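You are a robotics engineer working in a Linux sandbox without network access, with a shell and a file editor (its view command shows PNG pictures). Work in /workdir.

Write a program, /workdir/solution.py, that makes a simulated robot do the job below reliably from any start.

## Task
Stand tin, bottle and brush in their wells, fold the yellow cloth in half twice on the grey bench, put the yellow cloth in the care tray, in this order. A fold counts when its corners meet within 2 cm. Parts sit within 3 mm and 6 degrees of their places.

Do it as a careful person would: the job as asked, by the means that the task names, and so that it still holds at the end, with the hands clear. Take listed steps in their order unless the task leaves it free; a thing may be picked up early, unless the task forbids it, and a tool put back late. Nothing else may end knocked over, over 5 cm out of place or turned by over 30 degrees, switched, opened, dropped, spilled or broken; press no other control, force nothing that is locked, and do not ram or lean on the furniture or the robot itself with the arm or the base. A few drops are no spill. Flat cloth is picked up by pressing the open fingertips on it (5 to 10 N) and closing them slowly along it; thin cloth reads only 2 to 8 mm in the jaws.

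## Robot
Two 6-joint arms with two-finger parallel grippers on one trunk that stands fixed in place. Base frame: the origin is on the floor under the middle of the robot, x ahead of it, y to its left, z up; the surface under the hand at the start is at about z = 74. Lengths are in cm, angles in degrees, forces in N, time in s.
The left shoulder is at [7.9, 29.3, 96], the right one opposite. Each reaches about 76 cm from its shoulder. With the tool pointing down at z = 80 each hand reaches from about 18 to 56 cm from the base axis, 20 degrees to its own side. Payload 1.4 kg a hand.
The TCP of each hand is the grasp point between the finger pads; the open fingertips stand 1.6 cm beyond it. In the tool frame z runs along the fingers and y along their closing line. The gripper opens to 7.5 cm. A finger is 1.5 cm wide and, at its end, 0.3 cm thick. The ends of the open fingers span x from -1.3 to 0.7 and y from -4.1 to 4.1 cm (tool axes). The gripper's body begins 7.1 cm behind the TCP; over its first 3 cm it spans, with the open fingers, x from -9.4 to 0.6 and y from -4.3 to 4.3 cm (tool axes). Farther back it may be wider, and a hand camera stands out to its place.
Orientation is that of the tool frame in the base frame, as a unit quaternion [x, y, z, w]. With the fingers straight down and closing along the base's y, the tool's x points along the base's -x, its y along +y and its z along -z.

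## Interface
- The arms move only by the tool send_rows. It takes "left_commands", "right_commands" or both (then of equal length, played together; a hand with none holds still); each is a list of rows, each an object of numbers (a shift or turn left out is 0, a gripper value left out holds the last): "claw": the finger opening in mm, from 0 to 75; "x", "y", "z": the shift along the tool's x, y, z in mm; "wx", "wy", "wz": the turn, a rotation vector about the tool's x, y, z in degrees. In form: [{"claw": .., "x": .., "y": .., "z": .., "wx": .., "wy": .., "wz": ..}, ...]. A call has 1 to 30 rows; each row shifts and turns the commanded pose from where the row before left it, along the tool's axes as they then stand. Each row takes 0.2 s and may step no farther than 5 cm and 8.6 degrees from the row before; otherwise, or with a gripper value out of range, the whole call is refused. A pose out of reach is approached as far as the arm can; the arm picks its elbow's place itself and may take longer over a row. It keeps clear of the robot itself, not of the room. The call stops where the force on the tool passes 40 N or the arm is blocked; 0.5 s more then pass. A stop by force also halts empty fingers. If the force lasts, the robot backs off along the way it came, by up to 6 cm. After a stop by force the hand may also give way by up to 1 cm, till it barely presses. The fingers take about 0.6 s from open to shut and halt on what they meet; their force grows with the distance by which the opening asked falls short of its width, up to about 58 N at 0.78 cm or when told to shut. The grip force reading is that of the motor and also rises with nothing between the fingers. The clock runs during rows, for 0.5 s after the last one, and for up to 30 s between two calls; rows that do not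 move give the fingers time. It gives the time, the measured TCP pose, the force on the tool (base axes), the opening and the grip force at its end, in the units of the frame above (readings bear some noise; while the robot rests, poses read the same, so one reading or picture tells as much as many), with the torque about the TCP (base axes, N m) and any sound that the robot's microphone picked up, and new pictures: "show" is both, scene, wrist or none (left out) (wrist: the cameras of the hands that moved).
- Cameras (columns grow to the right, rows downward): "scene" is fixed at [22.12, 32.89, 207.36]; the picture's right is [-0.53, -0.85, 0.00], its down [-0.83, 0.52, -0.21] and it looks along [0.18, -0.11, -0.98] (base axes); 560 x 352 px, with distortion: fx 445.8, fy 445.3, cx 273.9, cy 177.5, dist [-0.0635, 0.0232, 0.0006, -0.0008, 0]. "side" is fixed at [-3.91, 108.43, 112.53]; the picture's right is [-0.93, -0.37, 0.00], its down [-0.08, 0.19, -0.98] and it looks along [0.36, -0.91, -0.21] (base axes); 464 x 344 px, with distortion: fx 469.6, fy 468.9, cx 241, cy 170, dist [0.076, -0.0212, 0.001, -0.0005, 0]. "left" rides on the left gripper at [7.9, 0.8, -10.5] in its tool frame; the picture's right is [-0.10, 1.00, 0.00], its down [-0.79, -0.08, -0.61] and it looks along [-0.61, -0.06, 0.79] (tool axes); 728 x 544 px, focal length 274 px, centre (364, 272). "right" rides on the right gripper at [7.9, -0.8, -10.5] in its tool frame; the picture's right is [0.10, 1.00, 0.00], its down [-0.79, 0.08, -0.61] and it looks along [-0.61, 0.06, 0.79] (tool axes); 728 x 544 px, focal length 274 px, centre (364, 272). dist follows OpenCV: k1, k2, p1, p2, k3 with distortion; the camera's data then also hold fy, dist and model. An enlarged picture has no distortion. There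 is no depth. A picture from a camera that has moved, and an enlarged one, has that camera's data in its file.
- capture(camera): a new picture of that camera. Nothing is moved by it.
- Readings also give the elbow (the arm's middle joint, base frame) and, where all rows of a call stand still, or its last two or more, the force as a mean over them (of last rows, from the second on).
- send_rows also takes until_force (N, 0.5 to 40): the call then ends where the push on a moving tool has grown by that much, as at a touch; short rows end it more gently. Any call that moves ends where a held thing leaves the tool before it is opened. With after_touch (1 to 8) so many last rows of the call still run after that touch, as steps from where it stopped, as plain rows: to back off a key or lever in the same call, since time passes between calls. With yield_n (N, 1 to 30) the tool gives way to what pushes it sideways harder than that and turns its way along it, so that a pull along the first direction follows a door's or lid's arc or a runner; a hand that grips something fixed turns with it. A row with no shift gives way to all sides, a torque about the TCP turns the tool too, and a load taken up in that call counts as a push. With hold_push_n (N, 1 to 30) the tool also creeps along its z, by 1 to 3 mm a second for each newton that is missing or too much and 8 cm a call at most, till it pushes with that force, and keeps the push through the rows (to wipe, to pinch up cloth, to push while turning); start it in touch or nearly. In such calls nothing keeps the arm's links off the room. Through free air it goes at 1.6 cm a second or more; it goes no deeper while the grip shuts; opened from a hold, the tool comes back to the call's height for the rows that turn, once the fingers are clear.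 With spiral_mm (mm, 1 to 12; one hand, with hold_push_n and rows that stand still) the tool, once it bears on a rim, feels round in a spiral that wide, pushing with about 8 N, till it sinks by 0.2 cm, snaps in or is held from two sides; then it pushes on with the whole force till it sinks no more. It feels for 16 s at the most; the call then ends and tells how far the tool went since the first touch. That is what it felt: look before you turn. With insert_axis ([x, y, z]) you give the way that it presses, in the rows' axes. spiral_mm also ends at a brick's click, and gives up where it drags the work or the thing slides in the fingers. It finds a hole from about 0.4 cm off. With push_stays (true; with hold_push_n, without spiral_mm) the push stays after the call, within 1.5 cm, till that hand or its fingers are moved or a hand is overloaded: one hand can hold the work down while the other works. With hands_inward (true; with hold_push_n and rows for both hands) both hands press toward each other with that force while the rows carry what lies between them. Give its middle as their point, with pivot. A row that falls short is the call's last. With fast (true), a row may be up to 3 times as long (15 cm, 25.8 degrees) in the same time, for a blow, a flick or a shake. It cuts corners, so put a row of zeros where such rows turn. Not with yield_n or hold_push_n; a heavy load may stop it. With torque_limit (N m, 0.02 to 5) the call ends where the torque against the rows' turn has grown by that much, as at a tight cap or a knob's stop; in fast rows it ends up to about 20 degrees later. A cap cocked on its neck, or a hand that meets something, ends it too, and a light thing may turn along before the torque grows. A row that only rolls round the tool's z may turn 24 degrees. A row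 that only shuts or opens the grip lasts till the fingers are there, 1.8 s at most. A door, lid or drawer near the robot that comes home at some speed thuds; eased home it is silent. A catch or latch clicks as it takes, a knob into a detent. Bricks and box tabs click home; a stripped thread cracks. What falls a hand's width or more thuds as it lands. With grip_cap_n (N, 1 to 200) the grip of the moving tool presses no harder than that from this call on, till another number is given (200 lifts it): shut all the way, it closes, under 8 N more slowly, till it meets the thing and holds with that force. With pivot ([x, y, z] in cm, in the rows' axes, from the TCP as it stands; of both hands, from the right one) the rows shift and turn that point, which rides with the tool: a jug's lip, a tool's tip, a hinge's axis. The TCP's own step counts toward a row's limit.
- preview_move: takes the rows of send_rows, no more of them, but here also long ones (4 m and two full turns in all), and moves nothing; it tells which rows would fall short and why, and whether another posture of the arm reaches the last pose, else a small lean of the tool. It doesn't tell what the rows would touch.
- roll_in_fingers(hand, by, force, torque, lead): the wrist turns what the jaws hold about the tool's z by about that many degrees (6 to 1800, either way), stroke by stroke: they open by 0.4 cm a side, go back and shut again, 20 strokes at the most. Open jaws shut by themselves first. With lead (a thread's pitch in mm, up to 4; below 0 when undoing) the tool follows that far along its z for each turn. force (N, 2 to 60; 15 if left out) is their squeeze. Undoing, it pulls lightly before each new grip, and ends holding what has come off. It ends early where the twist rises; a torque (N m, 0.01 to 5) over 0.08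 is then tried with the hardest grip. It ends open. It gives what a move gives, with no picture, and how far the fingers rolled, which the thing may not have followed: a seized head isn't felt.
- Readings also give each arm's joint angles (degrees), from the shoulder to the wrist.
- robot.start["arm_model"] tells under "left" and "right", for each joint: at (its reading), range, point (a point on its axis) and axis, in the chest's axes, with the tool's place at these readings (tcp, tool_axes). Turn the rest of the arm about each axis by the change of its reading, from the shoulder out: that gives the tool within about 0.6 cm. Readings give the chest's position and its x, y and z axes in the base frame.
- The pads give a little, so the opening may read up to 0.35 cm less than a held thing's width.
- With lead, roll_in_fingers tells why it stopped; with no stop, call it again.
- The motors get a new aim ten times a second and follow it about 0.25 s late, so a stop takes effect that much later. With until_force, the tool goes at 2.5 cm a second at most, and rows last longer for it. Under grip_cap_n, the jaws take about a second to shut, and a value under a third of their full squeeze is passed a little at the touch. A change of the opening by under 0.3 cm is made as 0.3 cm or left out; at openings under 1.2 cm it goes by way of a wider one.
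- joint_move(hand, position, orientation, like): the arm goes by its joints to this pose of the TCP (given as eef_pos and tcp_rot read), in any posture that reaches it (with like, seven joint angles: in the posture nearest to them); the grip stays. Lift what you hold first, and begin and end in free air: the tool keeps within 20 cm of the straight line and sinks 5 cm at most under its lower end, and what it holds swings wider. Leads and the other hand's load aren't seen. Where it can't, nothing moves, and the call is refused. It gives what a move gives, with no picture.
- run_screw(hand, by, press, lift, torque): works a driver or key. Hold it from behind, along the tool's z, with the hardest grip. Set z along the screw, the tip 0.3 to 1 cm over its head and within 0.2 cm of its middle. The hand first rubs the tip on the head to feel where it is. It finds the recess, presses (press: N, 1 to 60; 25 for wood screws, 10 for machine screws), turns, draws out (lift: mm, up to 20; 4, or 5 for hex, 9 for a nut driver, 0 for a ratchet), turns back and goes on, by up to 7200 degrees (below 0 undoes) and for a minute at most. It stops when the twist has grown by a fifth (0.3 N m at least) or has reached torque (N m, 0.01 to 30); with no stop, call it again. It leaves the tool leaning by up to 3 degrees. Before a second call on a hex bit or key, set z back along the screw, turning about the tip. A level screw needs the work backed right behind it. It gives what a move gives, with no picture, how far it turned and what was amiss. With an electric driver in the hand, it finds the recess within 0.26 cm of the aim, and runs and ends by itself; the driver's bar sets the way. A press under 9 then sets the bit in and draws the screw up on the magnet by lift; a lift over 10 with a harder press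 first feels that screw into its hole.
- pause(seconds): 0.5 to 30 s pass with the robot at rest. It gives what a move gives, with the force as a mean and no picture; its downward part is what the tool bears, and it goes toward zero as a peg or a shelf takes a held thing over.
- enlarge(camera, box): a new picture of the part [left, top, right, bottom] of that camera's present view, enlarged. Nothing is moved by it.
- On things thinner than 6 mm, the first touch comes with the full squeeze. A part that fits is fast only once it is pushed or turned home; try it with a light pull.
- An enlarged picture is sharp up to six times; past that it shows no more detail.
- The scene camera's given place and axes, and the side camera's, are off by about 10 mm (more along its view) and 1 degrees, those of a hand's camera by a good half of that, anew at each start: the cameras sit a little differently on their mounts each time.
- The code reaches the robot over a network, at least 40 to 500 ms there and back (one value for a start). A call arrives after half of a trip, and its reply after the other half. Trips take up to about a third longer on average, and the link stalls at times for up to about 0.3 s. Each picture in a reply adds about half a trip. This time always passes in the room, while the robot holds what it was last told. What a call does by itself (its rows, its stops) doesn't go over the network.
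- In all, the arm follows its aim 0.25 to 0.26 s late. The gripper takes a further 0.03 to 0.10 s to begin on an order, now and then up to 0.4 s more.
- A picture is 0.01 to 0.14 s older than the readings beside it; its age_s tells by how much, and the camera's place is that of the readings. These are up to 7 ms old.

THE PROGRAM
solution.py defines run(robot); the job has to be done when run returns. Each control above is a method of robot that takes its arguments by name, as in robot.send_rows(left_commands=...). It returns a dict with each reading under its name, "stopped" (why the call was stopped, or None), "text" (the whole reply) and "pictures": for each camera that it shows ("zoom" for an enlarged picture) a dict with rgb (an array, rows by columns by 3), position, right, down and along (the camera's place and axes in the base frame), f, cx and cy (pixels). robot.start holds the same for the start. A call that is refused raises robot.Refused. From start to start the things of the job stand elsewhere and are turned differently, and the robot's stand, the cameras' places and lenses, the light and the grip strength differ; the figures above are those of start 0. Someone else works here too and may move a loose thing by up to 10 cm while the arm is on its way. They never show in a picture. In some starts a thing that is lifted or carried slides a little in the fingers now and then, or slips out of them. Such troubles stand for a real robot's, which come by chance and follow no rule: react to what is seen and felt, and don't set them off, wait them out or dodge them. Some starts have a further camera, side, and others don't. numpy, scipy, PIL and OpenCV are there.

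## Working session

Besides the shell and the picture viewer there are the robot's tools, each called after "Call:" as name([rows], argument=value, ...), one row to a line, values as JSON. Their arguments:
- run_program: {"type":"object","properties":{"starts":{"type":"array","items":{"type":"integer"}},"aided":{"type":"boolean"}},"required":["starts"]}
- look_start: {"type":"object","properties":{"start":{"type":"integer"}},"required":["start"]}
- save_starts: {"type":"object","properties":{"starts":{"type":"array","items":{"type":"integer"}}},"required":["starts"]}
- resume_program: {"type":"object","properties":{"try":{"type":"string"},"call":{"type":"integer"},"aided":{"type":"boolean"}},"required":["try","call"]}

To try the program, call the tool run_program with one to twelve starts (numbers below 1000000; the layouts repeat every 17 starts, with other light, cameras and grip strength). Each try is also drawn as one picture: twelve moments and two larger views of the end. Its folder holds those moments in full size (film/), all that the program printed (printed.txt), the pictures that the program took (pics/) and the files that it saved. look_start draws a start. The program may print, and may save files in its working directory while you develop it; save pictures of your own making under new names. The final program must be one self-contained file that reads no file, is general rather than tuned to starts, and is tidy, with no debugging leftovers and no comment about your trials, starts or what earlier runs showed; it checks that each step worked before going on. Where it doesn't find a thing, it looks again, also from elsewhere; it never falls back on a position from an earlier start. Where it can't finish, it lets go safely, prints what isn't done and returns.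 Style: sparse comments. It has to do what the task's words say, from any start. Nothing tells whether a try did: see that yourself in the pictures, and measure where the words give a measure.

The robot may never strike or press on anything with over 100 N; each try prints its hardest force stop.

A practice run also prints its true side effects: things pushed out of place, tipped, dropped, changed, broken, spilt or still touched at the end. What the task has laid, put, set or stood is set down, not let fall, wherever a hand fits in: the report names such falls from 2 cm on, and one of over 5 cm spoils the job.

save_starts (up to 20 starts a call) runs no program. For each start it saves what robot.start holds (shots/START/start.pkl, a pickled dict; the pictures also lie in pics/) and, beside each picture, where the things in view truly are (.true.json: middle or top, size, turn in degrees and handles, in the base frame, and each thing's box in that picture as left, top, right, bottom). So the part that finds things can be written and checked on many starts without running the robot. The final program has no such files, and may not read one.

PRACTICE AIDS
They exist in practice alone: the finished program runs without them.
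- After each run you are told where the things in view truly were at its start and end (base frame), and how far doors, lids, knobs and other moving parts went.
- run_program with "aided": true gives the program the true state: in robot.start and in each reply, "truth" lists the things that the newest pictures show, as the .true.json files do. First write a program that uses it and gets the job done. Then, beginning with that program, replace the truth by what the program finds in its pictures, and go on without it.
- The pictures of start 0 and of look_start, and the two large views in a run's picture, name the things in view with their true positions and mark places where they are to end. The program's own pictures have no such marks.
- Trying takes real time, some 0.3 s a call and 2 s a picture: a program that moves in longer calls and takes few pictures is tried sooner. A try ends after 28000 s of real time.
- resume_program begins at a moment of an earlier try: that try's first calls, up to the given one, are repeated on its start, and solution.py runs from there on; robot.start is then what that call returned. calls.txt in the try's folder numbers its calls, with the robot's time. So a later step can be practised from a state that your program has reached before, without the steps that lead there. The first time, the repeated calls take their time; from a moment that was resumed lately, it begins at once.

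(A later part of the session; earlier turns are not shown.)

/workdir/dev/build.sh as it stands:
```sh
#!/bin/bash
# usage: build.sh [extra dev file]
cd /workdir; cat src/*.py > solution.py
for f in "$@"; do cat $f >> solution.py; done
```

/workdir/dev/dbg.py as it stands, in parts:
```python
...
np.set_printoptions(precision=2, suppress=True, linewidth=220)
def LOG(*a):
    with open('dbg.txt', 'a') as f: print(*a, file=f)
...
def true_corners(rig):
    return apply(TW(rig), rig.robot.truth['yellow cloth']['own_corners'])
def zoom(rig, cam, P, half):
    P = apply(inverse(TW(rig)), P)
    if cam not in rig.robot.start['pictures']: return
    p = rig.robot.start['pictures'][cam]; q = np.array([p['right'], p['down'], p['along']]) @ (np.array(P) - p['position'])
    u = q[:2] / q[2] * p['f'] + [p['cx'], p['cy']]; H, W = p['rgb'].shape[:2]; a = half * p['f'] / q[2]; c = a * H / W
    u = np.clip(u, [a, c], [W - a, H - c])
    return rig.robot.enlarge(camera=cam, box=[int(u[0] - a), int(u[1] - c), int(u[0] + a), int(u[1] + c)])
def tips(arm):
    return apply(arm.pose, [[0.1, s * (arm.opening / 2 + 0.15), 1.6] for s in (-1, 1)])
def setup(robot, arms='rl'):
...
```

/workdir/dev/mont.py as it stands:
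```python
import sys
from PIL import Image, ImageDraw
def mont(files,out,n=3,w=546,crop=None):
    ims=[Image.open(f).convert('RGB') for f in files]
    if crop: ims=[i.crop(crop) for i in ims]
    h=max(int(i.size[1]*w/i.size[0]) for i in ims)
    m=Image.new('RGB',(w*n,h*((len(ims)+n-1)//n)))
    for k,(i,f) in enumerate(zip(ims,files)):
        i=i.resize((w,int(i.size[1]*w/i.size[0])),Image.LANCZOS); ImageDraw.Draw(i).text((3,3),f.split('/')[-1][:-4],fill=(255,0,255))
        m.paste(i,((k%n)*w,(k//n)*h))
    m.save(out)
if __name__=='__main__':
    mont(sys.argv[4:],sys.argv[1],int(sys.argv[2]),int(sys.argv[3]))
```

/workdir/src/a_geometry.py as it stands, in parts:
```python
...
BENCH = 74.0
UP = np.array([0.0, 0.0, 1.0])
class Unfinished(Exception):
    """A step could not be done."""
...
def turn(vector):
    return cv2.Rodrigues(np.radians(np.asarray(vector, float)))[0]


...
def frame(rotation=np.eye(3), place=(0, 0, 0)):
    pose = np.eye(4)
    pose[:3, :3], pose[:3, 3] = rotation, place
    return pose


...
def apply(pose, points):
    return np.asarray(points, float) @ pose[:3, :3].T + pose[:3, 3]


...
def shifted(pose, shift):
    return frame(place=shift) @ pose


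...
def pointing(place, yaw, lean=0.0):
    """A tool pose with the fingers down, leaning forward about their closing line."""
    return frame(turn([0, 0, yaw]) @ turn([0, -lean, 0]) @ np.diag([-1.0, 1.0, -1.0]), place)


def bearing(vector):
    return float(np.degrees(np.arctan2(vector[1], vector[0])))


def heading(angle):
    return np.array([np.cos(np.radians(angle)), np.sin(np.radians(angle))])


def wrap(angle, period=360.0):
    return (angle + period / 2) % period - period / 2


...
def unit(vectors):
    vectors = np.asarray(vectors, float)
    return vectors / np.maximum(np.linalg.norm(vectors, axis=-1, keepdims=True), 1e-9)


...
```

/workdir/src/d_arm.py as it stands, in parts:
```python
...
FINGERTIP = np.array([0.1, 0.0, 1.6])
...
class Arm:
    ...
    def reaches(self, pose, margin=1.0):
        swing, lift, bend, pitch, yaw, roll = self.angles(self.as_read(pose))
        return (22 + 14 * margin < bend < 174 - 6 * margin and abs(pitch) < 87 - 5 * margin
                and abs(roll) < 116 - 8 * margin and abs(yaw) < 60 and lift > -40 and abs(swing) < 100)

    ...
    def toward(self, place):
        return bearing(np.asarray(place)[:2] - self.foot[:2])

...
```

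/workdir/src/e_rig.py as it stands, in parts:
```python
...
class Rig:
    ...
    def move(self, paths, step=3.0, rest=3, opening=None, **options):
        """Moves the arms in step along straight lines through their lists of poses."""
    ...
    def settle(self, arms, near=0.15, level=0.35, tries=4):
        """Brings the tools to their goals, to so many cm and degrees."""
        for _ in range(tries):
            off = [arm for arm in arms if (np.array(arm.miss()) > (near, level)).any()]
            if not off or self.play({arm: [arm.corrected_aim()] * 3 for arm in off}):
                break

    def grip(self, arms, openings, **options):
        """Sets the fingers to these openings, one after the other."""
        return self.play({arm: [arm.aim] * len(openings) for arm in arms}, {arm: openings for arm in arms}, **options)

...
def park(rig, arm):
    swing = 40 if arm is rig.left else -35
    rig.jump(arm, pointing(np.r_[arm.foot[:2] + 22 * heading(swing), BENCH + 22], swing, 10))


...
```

View /workdir/t.png

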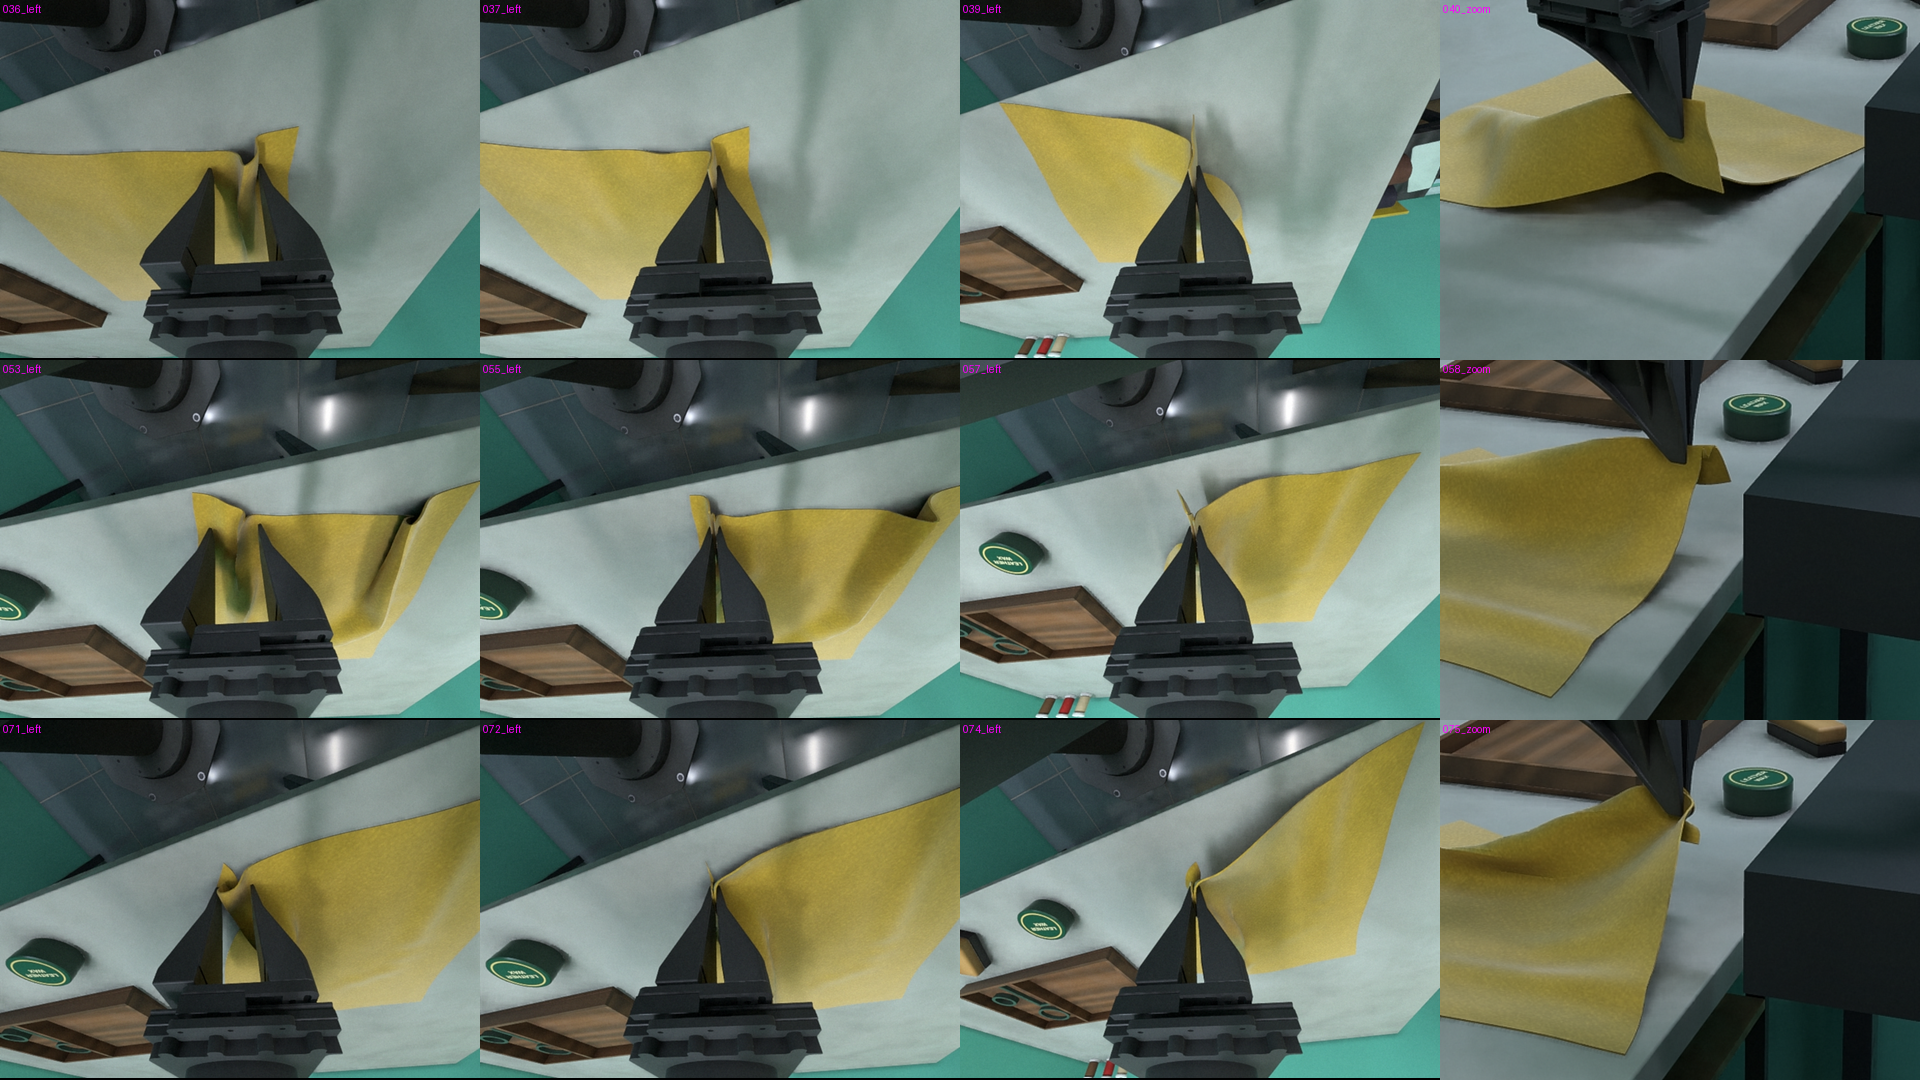

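```bash
cd /workdir && python - <<'EOF'
import json,numpy as np
for st in range(17):
    T={t['name']:t for c in('scene','left','right') for t in json.load(open(f'shots/{st}/pics/000_{c}.true.json'))['things']}
    O=np.array(T['care tray']['top'])[:2]+[0,-7.2]; C=np.array(T['yellow cloth']['own_corners'])[:,:2]
    import os
    print(st,'tray',O.round(1),'edge %.0f'%(O[0]-24.5),'cloth',C.round(0).astype(int).tolist(),'side' if os.path.exists(f'shots/{st}/pics/000_side.png') else '')
EOF
sed -i "s/def LOG(\*a):/_T0 = _time.time()\ndef LOG(*a):/" dev/dbg.py
cat > dev/x3.py <<'EOF'
def tip_pose(point, yaw, lean, roll=0):
    P = pointing([0, 0, 0], yaw, lean) @ frame(turn([roll, 0, 0]))
    return shifted(P, np.asarray(point) - apply(P, FINGERTIP))
def level_pose(arm, point, line):
    best = None
    for lean in (0, 5, -5, 10, -10, 15, -15, 20, -20, 25, -25, 30):
        for yaw in sorted((line + 90, line - 90), key=lambda y: abs(wrap(y - arm.toward(point)))):
            P = tip_pose(point, yaw, lean)
            if arm.reaches(P): return P
    raise Unfinished('reach')
def carried(arm, P0, point):
    for lean in np.arange(0, 40, 2.5):
        h = arm.toward(point); R = turn(-lean * np.r_[heading(h + 90), 0]) @ P0[:3, :3]
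        P = frame(R, point - R @ FINGERTIP)
        if arm.reaches(P): return P
    raise Unfinished('reach2')
def pinch(rig, poses, W):
    arms = list(poses)
    rig.move({a: [shifted(P, [0, 0, 7]), shifted(P, [0, 0, 0.9])] for a, P in poses.items()}, opening=W)
    rig.settle(arms, 0.2, 0.5, 3)
    rig.move({a: [shifted(P, [0, 0, -0.2])] for a, P in poses.items()}, step=0.5, rest=1)
    for a in arms:
        rig.grip([a], [W] * 3 + list(np.arange(W - 0.35, 1.3, -0.35)) + [0], hold_push_n=6, show='wrist')
        LOG('tips', tips(a).ravel())
def run(robot):
    LOG('wall', _time.time())
    rig = setup(robot); L, R = rig.left, rig.right
    st = int(round(robot.start['left_eef_pos'][0] * 100))
    rig.robot.capture(camera='scene')
    C = true_corners(rig); LOG('corners', C.ravel())
    O = np.array(rig.robot.truth['care tray']['top']); key = (round(O[0]), round(O[1] - 7.2))
    var = VAR[key]; LOG('variant', var)
    order = np.argsort(C[:, 0]); near = order[:2][np.argsort(-C[order[:2], 1])]; far = order[2:][np.argsort(-C[order[2:], 1])]
    e = unit(C[near[1]] - C[near[0]]); inw = np.cross(UP, e); poses = {}; off = {}
    W = var[2]
    for a, i, s, v in ((L, near[0], 1, var[0]), (R, near[1], -1, var[1])):
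        if v == 'A': d, line = (W / 2 - 0.6) * inw + 2.0 * s * e, bearing(inw)
        if v == 'B': d, line = (W / 2 + 0.7) * inw + 2.0 * s * e, bearing(inw)
        if v == 'C': d, line = (W / 2 + 1.0) * unit(inw + s * e), bearing(inw + s * e)
        if v == 'D': d, line = (W / 2 + 0.7) * s * e + 1.2 * inw, bearing(e)
        if v == 'E': d, line = (W / 2 + 1.0) * unit(inw + s * e), bearing(inw - s * e)
        p = C[i] + d; p[2] = BENCH + 0.2; poses[a] = level_pose(a, p, line); off[a] = d @ e
    pinch(rig, poses, W)
    p0 = {a: apply(P, FINGERTIP) for a, P in poses.items()}
    rig.move({a: [carried(a, P, p0[a] + [0, 0, 5] + 2 * inw)] for a, P in poses.items()}, step=1.5, show='wrist'); LOG('lifted', L.opening, R.opening)
    zoom(rig, 'side', C.mean(0), 22)
    pull = max(0, C[far, 0].mean() - (rig.tray[0, 3] - 24.5 + 20))
    rig.move({a: [carried(a, P, p0[a] + [0, 0, 14] + (11 - pull) * inw)] for a, P in poses.items()}, step=2, show='wrist')
    zoom(rig, 'side', C.mean(0), 22); zoom(rig, 'scene', C.mean(0), 30)
    C = true_corners(rig); LOG('corners', C.ravel())
    e = unit(C[far[1]] - C[far[0]]); inw2 = np.cross(UP, e); Rz = frame(turn([0, 0, bearing(inw2) - bearing(inw)])); inw = inw2
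    end = {a: C[i] + off[a] * e - 1.5 * inw for a, i in ((L, far[0]), (R, far[1]))}
    rig.move({a: [carried(a, Rz @ P, end[a] - k * inw + [0, 0, h]) for k, h in ((12, 13), (6, 8), (2, 4), (0, 1.2))] for a, P in poses.items()}, step=2, show='wrist')
    zoom(rig, 'side', C.mean(0), 22); LOG('down', true_corners(rig).ravel(), 'tips', apply(L.pose, FINGERTIP), apply(R.pose, FINGERTIP))
    rig.grip([L, R], [2, 4, 5, 5], show='wrist')
    rig.move({a: [shifted(a.pose, [0, 0, 8])] for a in poses}, step=2, show='wrist')
    zoom(rig, 'side', C.mean(0), 22)
    for a in poses: park(rig, a)
    zoom(rig, 'scene', C.mean(0), 25)
    C = true_corners(rig); LOG('end', C.ravel(), 'gaps', [((C[n] - C[f]) @ inw, (C[n] - C[f]) @ e) for n, f in zip(near, far)])
    LOG('wall', _time.time())
EOF
```

```text
0 tray [ 47.5 -14.2] edge 23 cloth [[28, 46], [24, 16], [54, 10], [58, 40]] side
1 tray [ 57.5 -24.2] edge 33 cloth [[37, 31], [38, 0], [68, 0], [68, 31]] side
2 tray [ 52.5 -19.2] edge 28 cloth [[38, 38], [37, 8], [67, 6], [68, 36]] side
3 tray [ 57.5 -24.2] edge 33 cloth [[37, 33], [40, 3], [70, 5], [67, 35]] side
4 tray [ 57.5 -24.2] edge 33 cloth [[38, 35], [38, 5], [68, 4], [68, 34]] side
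5 tray [ 57.5 -24.2] edge 33 cloth [[38, 27], [39, -3], [69, -4], [69, 27]] side
6 tray [ 52.5 -14.2] edge 28 cloth [[34, 36], [42, 7], [71, 14], [63, 44]] side
7 tray [ 57.5 -24.2] edge 33 cloth [[37, 25], [44, -4], [74, 3], [66, 32]] side
8 tray [ 57.5 -24.2] edge 33 cloth [[33, 30], [36, -1], [66, 2], [64, 32]] side
9 tray [ 47.5 -29.2] edge 23 cloth [[34, 30], [29, 0], [58, -6], [64, 24]] side
10 tray [ 52.5 -19.2] edge 28 cloth [[38, 41], [28, 13], [57, 2], [67, 31]] side
11 tray [ 57.5 -24.2] edge 33 cloth [[40, 28], [41, -2], [72, 0], [70, 30]] side
12 tray [ 47.5 -24.2] edge 23 cloth [[25, 29], [25, -2], [55, -2], [55, 28]] side
13 tray [ 42.5 -19.2] edge 18 cloth [[33, 44], [22, 16], [49, 4], [61, 32]] side
14 tray [ 52.5 -19.2] edge 28 cloth [[32, 34], [33, 4], [64, 5], [62, 36]] side
15 tray [ 52.5 -19.2] edge 28 cloth [[34, 38], [31, 8], [61, 4], [64, 34]] side
16 tray [ 57.5 -29.2] edge 33 cloth [[42, 27], [42, -3], [72, -4], [72, 27]] side
```

```bash
cd /workdir && cat >> dev/x3.py <<'EOF'
VAR = {(48, -14): ('B', 'B', 3.5), (52, -19): ('A', 'A', 4.0), (58, -24): ('D', 'D', 3.0), (48, -24): ('C', 'E', 3.5)}
EOF
dev/build.sh dev/dbg.py dev/x3.py; python -c "exec(open('solution.py').read())"
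```

```text
(no output)
```

Call:
run_program(starts=[0,2,4,12], aided=true)

```text
start 0: the program ran to its end; ended at 74 s after 64 calls; force stops 0; side effects: none; picture: runs/010_start0/film.png
truly, at the start (base frame, cm): green wax tin middle [28.4, 0.7, 75.2], turned -108.0 degrees; wooden polishing brush middle [29.3, -17.4, 75.4], turned 47.0 degrees; leather cream bottle middle [30.2, -25.4, 77.4], turned -87.0 degrees; yellow cloth middle [41.6, 27.6, 74.1], its own corners [[28.5, 45.5, 74.1], [23.9, 15.6, 74.1], [53.9, 10.4, 74.1], [58.4, 40.3, 74.1]], 100% lying open; grey bench top [63.8, 0.3, 74.0], turned -90.0 degrees; care tray top [47.5, -7.0, 74.6], turned -90.0 degrees; wooden care tray middle [47.5, -14.2, 75.2], turned -90.0 degrees
truly, at the end (base frame, cm): green wax tin middle [28.4, 0.7, 75.2], turned -108.0 degrees; wooden polishing brush middle [29.3, -17.4, 75.4], turned 47.0 degrees; leather cream bottle middle [30.2, -25.4, 77.4], turned -87.0 degrees; yellow cloth middle [39.5, 28.6, 74.3], its own corners [[44.6, 42.5, 74.3], [38.8, 14.0, 74.3], [43.3, 13.1, 74.1], [47.9, 42.7, 74.1]], 47% lying open; grey bench top [63.8, 0.3, 74.0], turned -90.0 degrees; care tray top [47.5, -7.0, 74.6], turned -90.0 degrees; wooden care tray middle [47.5, -14.2, 75.2], turned -90.0 degrees

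start 2: the program ran to its end; ended at 93 s after 64 calls; force stops 0; side effects: none; picture: runs/010_start2/film.png
truly, at the start (base frame, cm): green wax tin middle [35.9, -5.9, 75.2], turned -87.0 degrees; wooden polishing brush middle [34.9, -18.1, 75.4], turned 150.0 degrees; leather cream bottle middle [33.8, -34.1, 77.4], turned -108.0 degrees; yellow cloth middle [53.1, 21.5, 74.1], its own corners [[38.0, 37.8, 74.1], [36.9, 7.5, 74.1], [67.3, 5.8, 74.1], [68.4, 36.1, 74.1]], 100% lying open; grey bench top [68.7, -4.7, 74.0], turned -90.0 degrees; care tray top [52.5, -12.0, 74.6], turned -90.0 degrees; wooden care tray middle [52.5, -19.2, 75.2], turned -90.0 degrees
truly, at the end (base frame, cm): green wax tin middle [35.9, -5.9, 75.2], turned -87.0 degrees; wooden polishing brush middle [34.9, -18.1, 75.4], turned 150.0 degrees; leather cream bottle middle [33.8, -34.1, 77.4], turned -108.0 degrees; yellow cloth middle [44.7, 22.9, 74.3], its own corners [[53.6, 36.7, 74.2], [49.6, 8.2, 75.7], [51.0, 8.0, 74.1], [51.6, 38.0, 74.1]], 52% lying open; grey bench top [68.7, -4.7, 74.0], turned -90.0 degrees; care tray top [52.5, -12.0, 74.6], turned -90.0 degrees; glue brush middle [9.2, 75.6, 76.3], turned -170.0 degrees; wooden care tray middle [52.5, -19.2, 75.2], turned -90.0 degrees; white charger middle [22.7, 86.8, 86.6], turned -90.0 degrees
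truly, parts that move: brown mailer right front ear turns from 90 (shut) to 0 (open) degrees: -0 at the start, -0 to -0 on the way, -0 at the end; brown mailer front wall turns from 90 (shut) to 0 (open) degrees: 0 at the start, 0 to 0 on the way, 0 at the end; brown mailer right outer wall turns from 90 (shut) to 0 (open) degrees: -0 at the start, -0 to -0 on the way, -0 at the end; brown mailer right inner wall turns from 90 (shut) to 0 (open) degrees: 0 at the start, 0 to 0 on the way, 0 at the end

start 4: the program ran to its end; ended at 91 s after 64 calls; force stops 0; side effects: none; picture: runs/010_start4/film.png
truly, at the start (base frame, cm): green wax tin middle [39.8, -11.7, 75.2], turned -80.0 degrees; wooden polishing brush middle [40.3, -25.4, 75.4], turned -136.0 degrees; leather cream bottle middle [42.4, -36.7, 77.4], turned -73.0 degrees; yellow cloth middle [53.2, 19.4, 74.1], its own corners [[37.5, 35.1, 74.1], [37.6, 4.8, 74.1], [67.9, 4.3, 74.1], [67.9, 34.5, 74.1]], 100% lying open; grey bench top [73.7, -9.7, 74.0], turned -90.0 degrees; care tray top [57.5, -17.0, 74.6], turned -90.0 degrees; wooden care tray middle [57.5, -24.2, 75.2], turned -90.0 degrees
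truly, at the end (base frame, cm): green wax tin middle [39.8, -11.7, 75.2], turned -80.0 degrees; wooden polishing brush middle [40.3, -25.4, 75.4], turned -136.0 degrees; leather cream bottle middle [42.4, -36.7, 77.4], turned -73.0 degrees; yellow cloth middle [51.6, 9.0, 74.5], its own corners [[36.1, 14.0, 74.1], [53.4, -2.2, 74.3], [59.4, -5.7, 74.1], [61.2, 24.4, 74.1]], 59% lying open; grey bench top [73.7, -9.7, 74.0], turned -90.0 degrees; care tray top [57.5, -17.0, 74.6], turned -90.0 degrees; glue brush middle [14.2, 70.6, 76.3], turned -170.0 degrees; white charger middle [27.7, 81.8, 86.6], turned -90.0 degrees; wooden care tray middle [57.5, -24.2, 75.2], turned -90.0 degrees

start 12: the program ran to its end; ended at 83 s after 63 calls; force stops 0; side effects: none; picture: runs/010_start12/film.png
truly, at the start (base frame, cm): green wax tin middle [28.6, -11.1, 75.2], turned -91.0 degrees; wooden polishing brush middle [27.0, -20.4, 75.4], turned -164.0 degrees; leather cream bottle middle [27.4, -34.0, 77.4], turned -68.0 degrees; yellow cloth middle [40.5, 13.2, 74.1], its own corners [[24.7, 28.8, 74.1], [25.0, -1.5, 74.1], [55.3, -1.8, 74.1], [55.1, 28.5, 74.1]], 100% lying open; grey bench top [63.7, -9.7, 74.0], turned -90.0 degrees; care tray top [47.5, -17.0, 74.6], turned -90.0 degrees; wooden care tray middle [47.5, -24.2, 75.2], turned -90.0 degrees
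truly, at the end (base frame, cm): green wax tin middle [28.6, -11.1, 75.2], turned -91.0 degrees; wooden polishing brush middle [27.0, -20.4, 75.4], turned -164.0 degrees; leather cream bottle middle [27.4, -34.0, 77.4], turned -68.0 degrees; yellow cloth middle [41.7, 23.6, 74.4], its own corners [[46.9, 37.4, 75.0], [25.6, 22.4, 74.1], [47.5, 6.5, 74.1], [53.3, 35.3, 74.1]], 61% lying open; grey bench top [63.7, -9.7, 74.0], turned -90.0 degrees; care tray top [47.5, -17.0, 74.6], turned -90.0 degrees; glue brush middle [4.2, 70.6, 76.3], turned -170.0 degrees; wooden care tray middle [47.5, -24.2, 75.2], turned -90.0 degrees; white charger middle [17.7, 81.8, 86.6], turned -90.0 degrees
```

```bash
cd /workdir; for s in 0 2 4 12; do echo == $s; grep -h 'wall\|variant\|lifted\|^tips\|^down\|^end\|stopped' runs/010_start$s/dbg.txt | cut -c1-260 | sed 's/np.float64//g'; done
cat > dev/last.py <<'EOF'
import sys,glob,subprocess
d,n,cols,w=sys.argv[1],int(sys.argv[2]),sys.argv[3],sys.argv[4]
f=sorted(glob.glob(d+'/pics/*.png'))[-n:]
subprocess.run(['python','dev/mont.py','t.png',cols,w]+f)
EOF
python dev/last.py runs/010_start0 19 5 390
```

```text
== 0
wall 1798149827.0201724
variant ('B', 'B', 3.5)
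tips [29.91 45.39 74.19 29.48 45.45 74.19]
tips [26.14 20.17 74.76 25.63 20.24 74.76]
lifted 0.14 0.22
down [44.09 45.18 74.8  39.48 16.28 74.4  44.38 16.68 74.3  46.39 45.38 74.1 ] tips [44.29 43.14 75.13] [41.11 17.98 75.23]
end [43.69 44.98 74.3  37.88 16.48 74.3  42.38 15.58 74.1  46.99 45.18 74.1 ] gaps [((-3.248962177129927), (0.6117554834892152)), ((-4.577289008197562), (-0.3292800258651541))]
wall 1798150019.9316485
== 2
wall 1798149828.4574707
variant ('A', 'A', 4.0)
tips [38.6  35.1  73.81 38.12 35.11 73.8 ]
tips [37.82  9.44 74.37 37.3   9.45 74.35]
lifted 0.18 0.22
down [48.02 37.12 75.5  47.33  8.31 74.4  50.53  8.14 74.1  49.91 37.64 74.1 ] tips [48.12 35.38 74.49] [47.45  9.67 74.86]
end [51.82 36.56 74.2  48.13  8.01 75.7  49.53  7.83 74.1  49.81 37.83 74.1 ] gaps [((2.025345525532667), (1.2601490000015039)), ((-1.4036852175979124), (-0.17224346111568087))]
wall 1798150062.6324606
== 4
wall 1798149823.92452
variant ('D', 'D', 3.0)
  #48 send_rows t=62.8 real=14.6 {'left_commands': 8, 'hold_push_n': 6, 'show': 'wrist'} l p=[38.62, 32.81, 75.81] F=[0.4, -0.5, 3.9] T=[0.05, -0.09, -0.05] w=1.45 g=2 stopped in row 7 (left hand): the held thing left the tool; the commanded pose is now the me
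tips [35.1  32.82 74.06 35.06 34.57 74.06]
tips [35.95  8.31 74.29 35.93  8.75 74.3 ]
lifted 1.72 0.14
down [32.55 16.52 74.1  51.01  0.33 74.3  56.49 -3.25 74.1  57.93 26.88 74.1 ] tips [58.45 25.83 75.86] [51.55  0.99 74.7 ]
  #61 send_rows t=87.7 real=2.5 {'left_commands': 2} l p=[26.27, 42.51, 95.32] F=[-1.8, -1.4, -2.3] T=[0.0, -0.02, 0.0] w=5.02 g=0 stopped in row 2 (left hand): the arm was blocked; the commanded pose is now the measured one
end [33.18 14.84 74.1  50.84 -0.98 74.3  56.91 -4.35 74.1  58.05 25.79 74.1 ] gaps [((-21.684777092336887), (16.368886414648426)), ((-6.686571829992817), (-1.881424237737602))]
wall 1798150028.3298662
== 12
wall 1798149827.6354587
variant ('C', 'E', 3.5)
tips [29.74 29.7  73.4  29.41 30.01 73.39]
tips [30.32  3.95 74.16 30.1   4.16 74.16]
lifted 0.11 0.0
down [49.15 39.17 74.7  28.26 24.71 74.1  51.48  9.99 74.1  54.94 39.92 74.1 ] tips [49.07 37.41 74.96] [51.88 10.97 74.75]
end [49.83 40.98 75.   28.65 25.81 74.1  50.68 10.09 74.1  56.25 38.93 74.1 ] gaps [((-6.142098076535972), (-2.767776338490661)), ((-20.096276252891535), (-18.1259947915931))]
wall 1798150024.3704278
```

View /workdir/t.png

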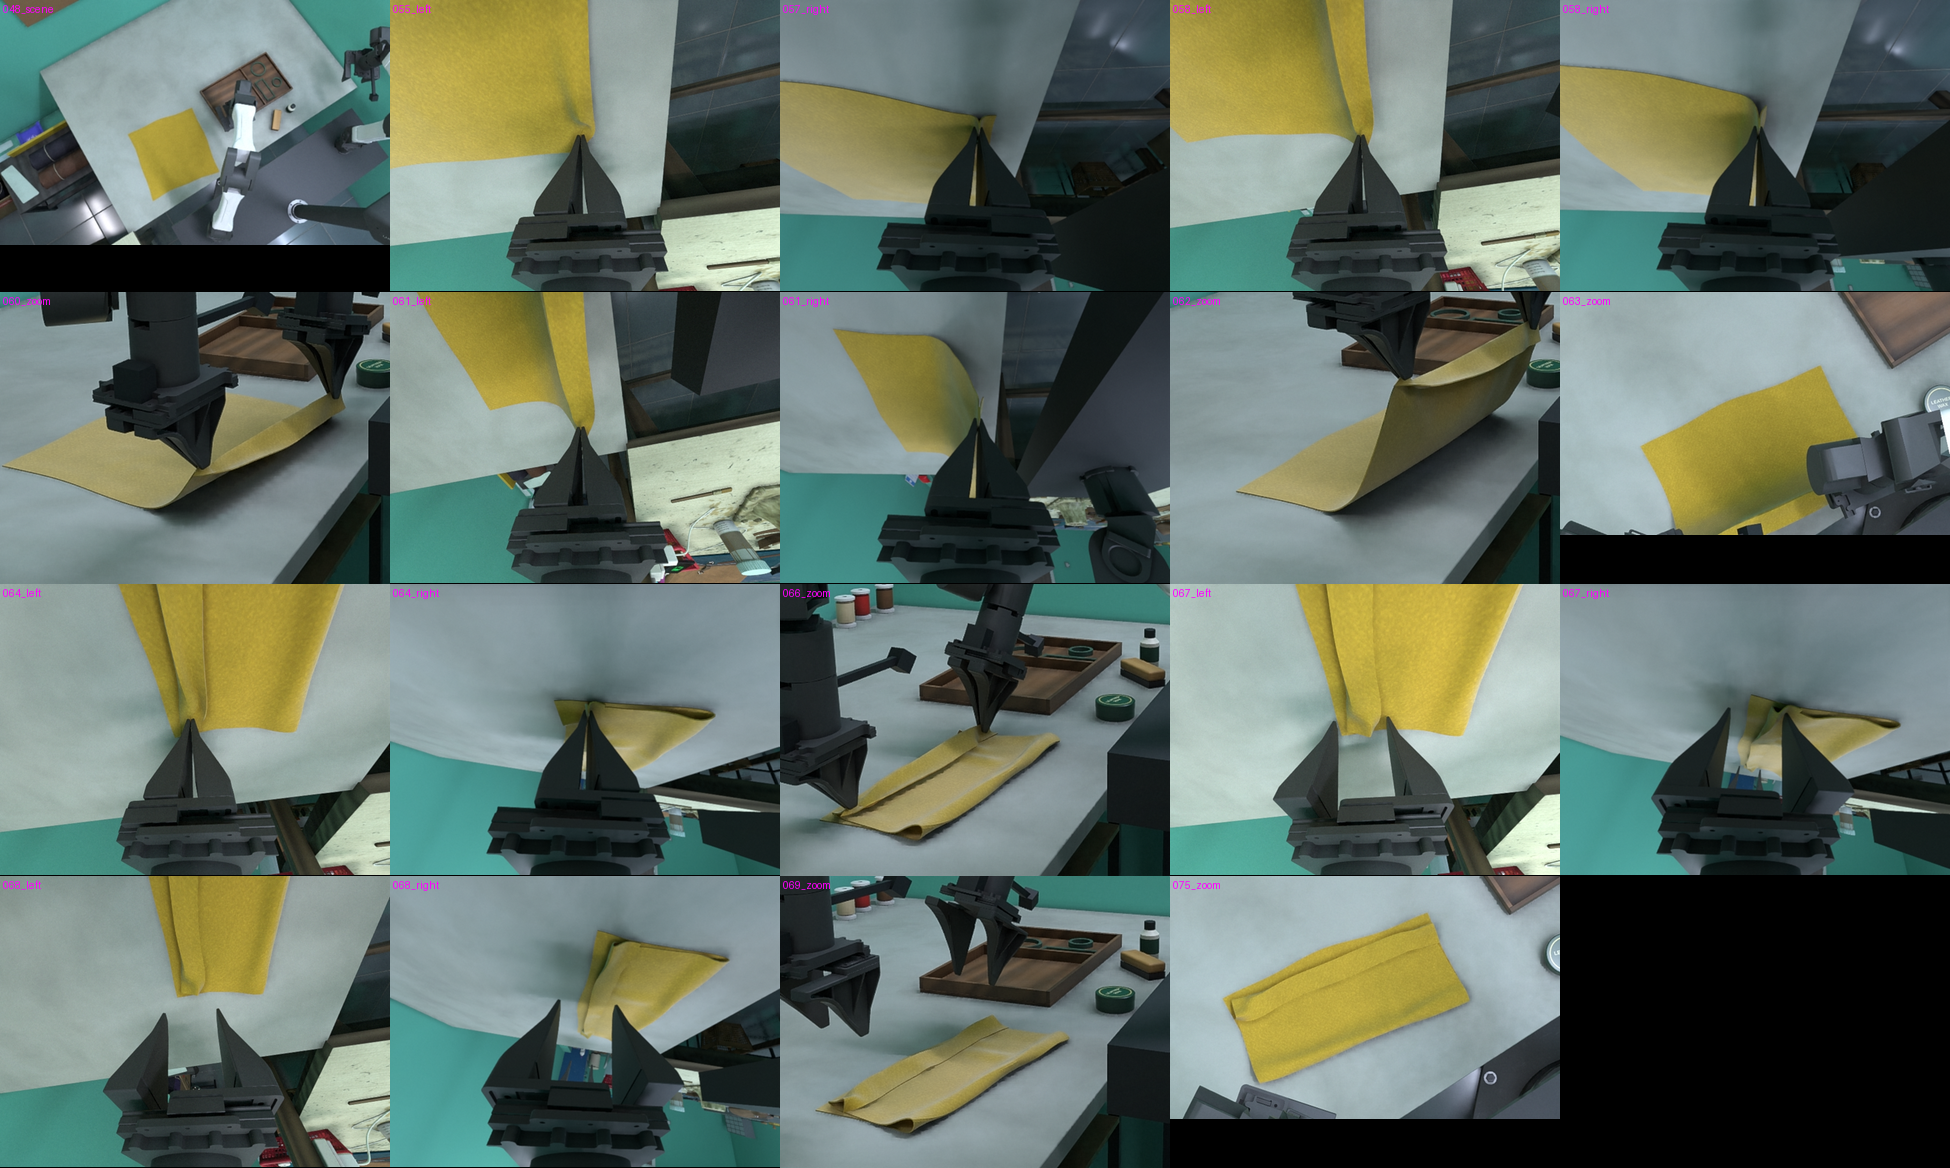

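```bash
cd /workdir && python dev/last.py runs/010_start2 18 5 390
```

```text
(no output)
```

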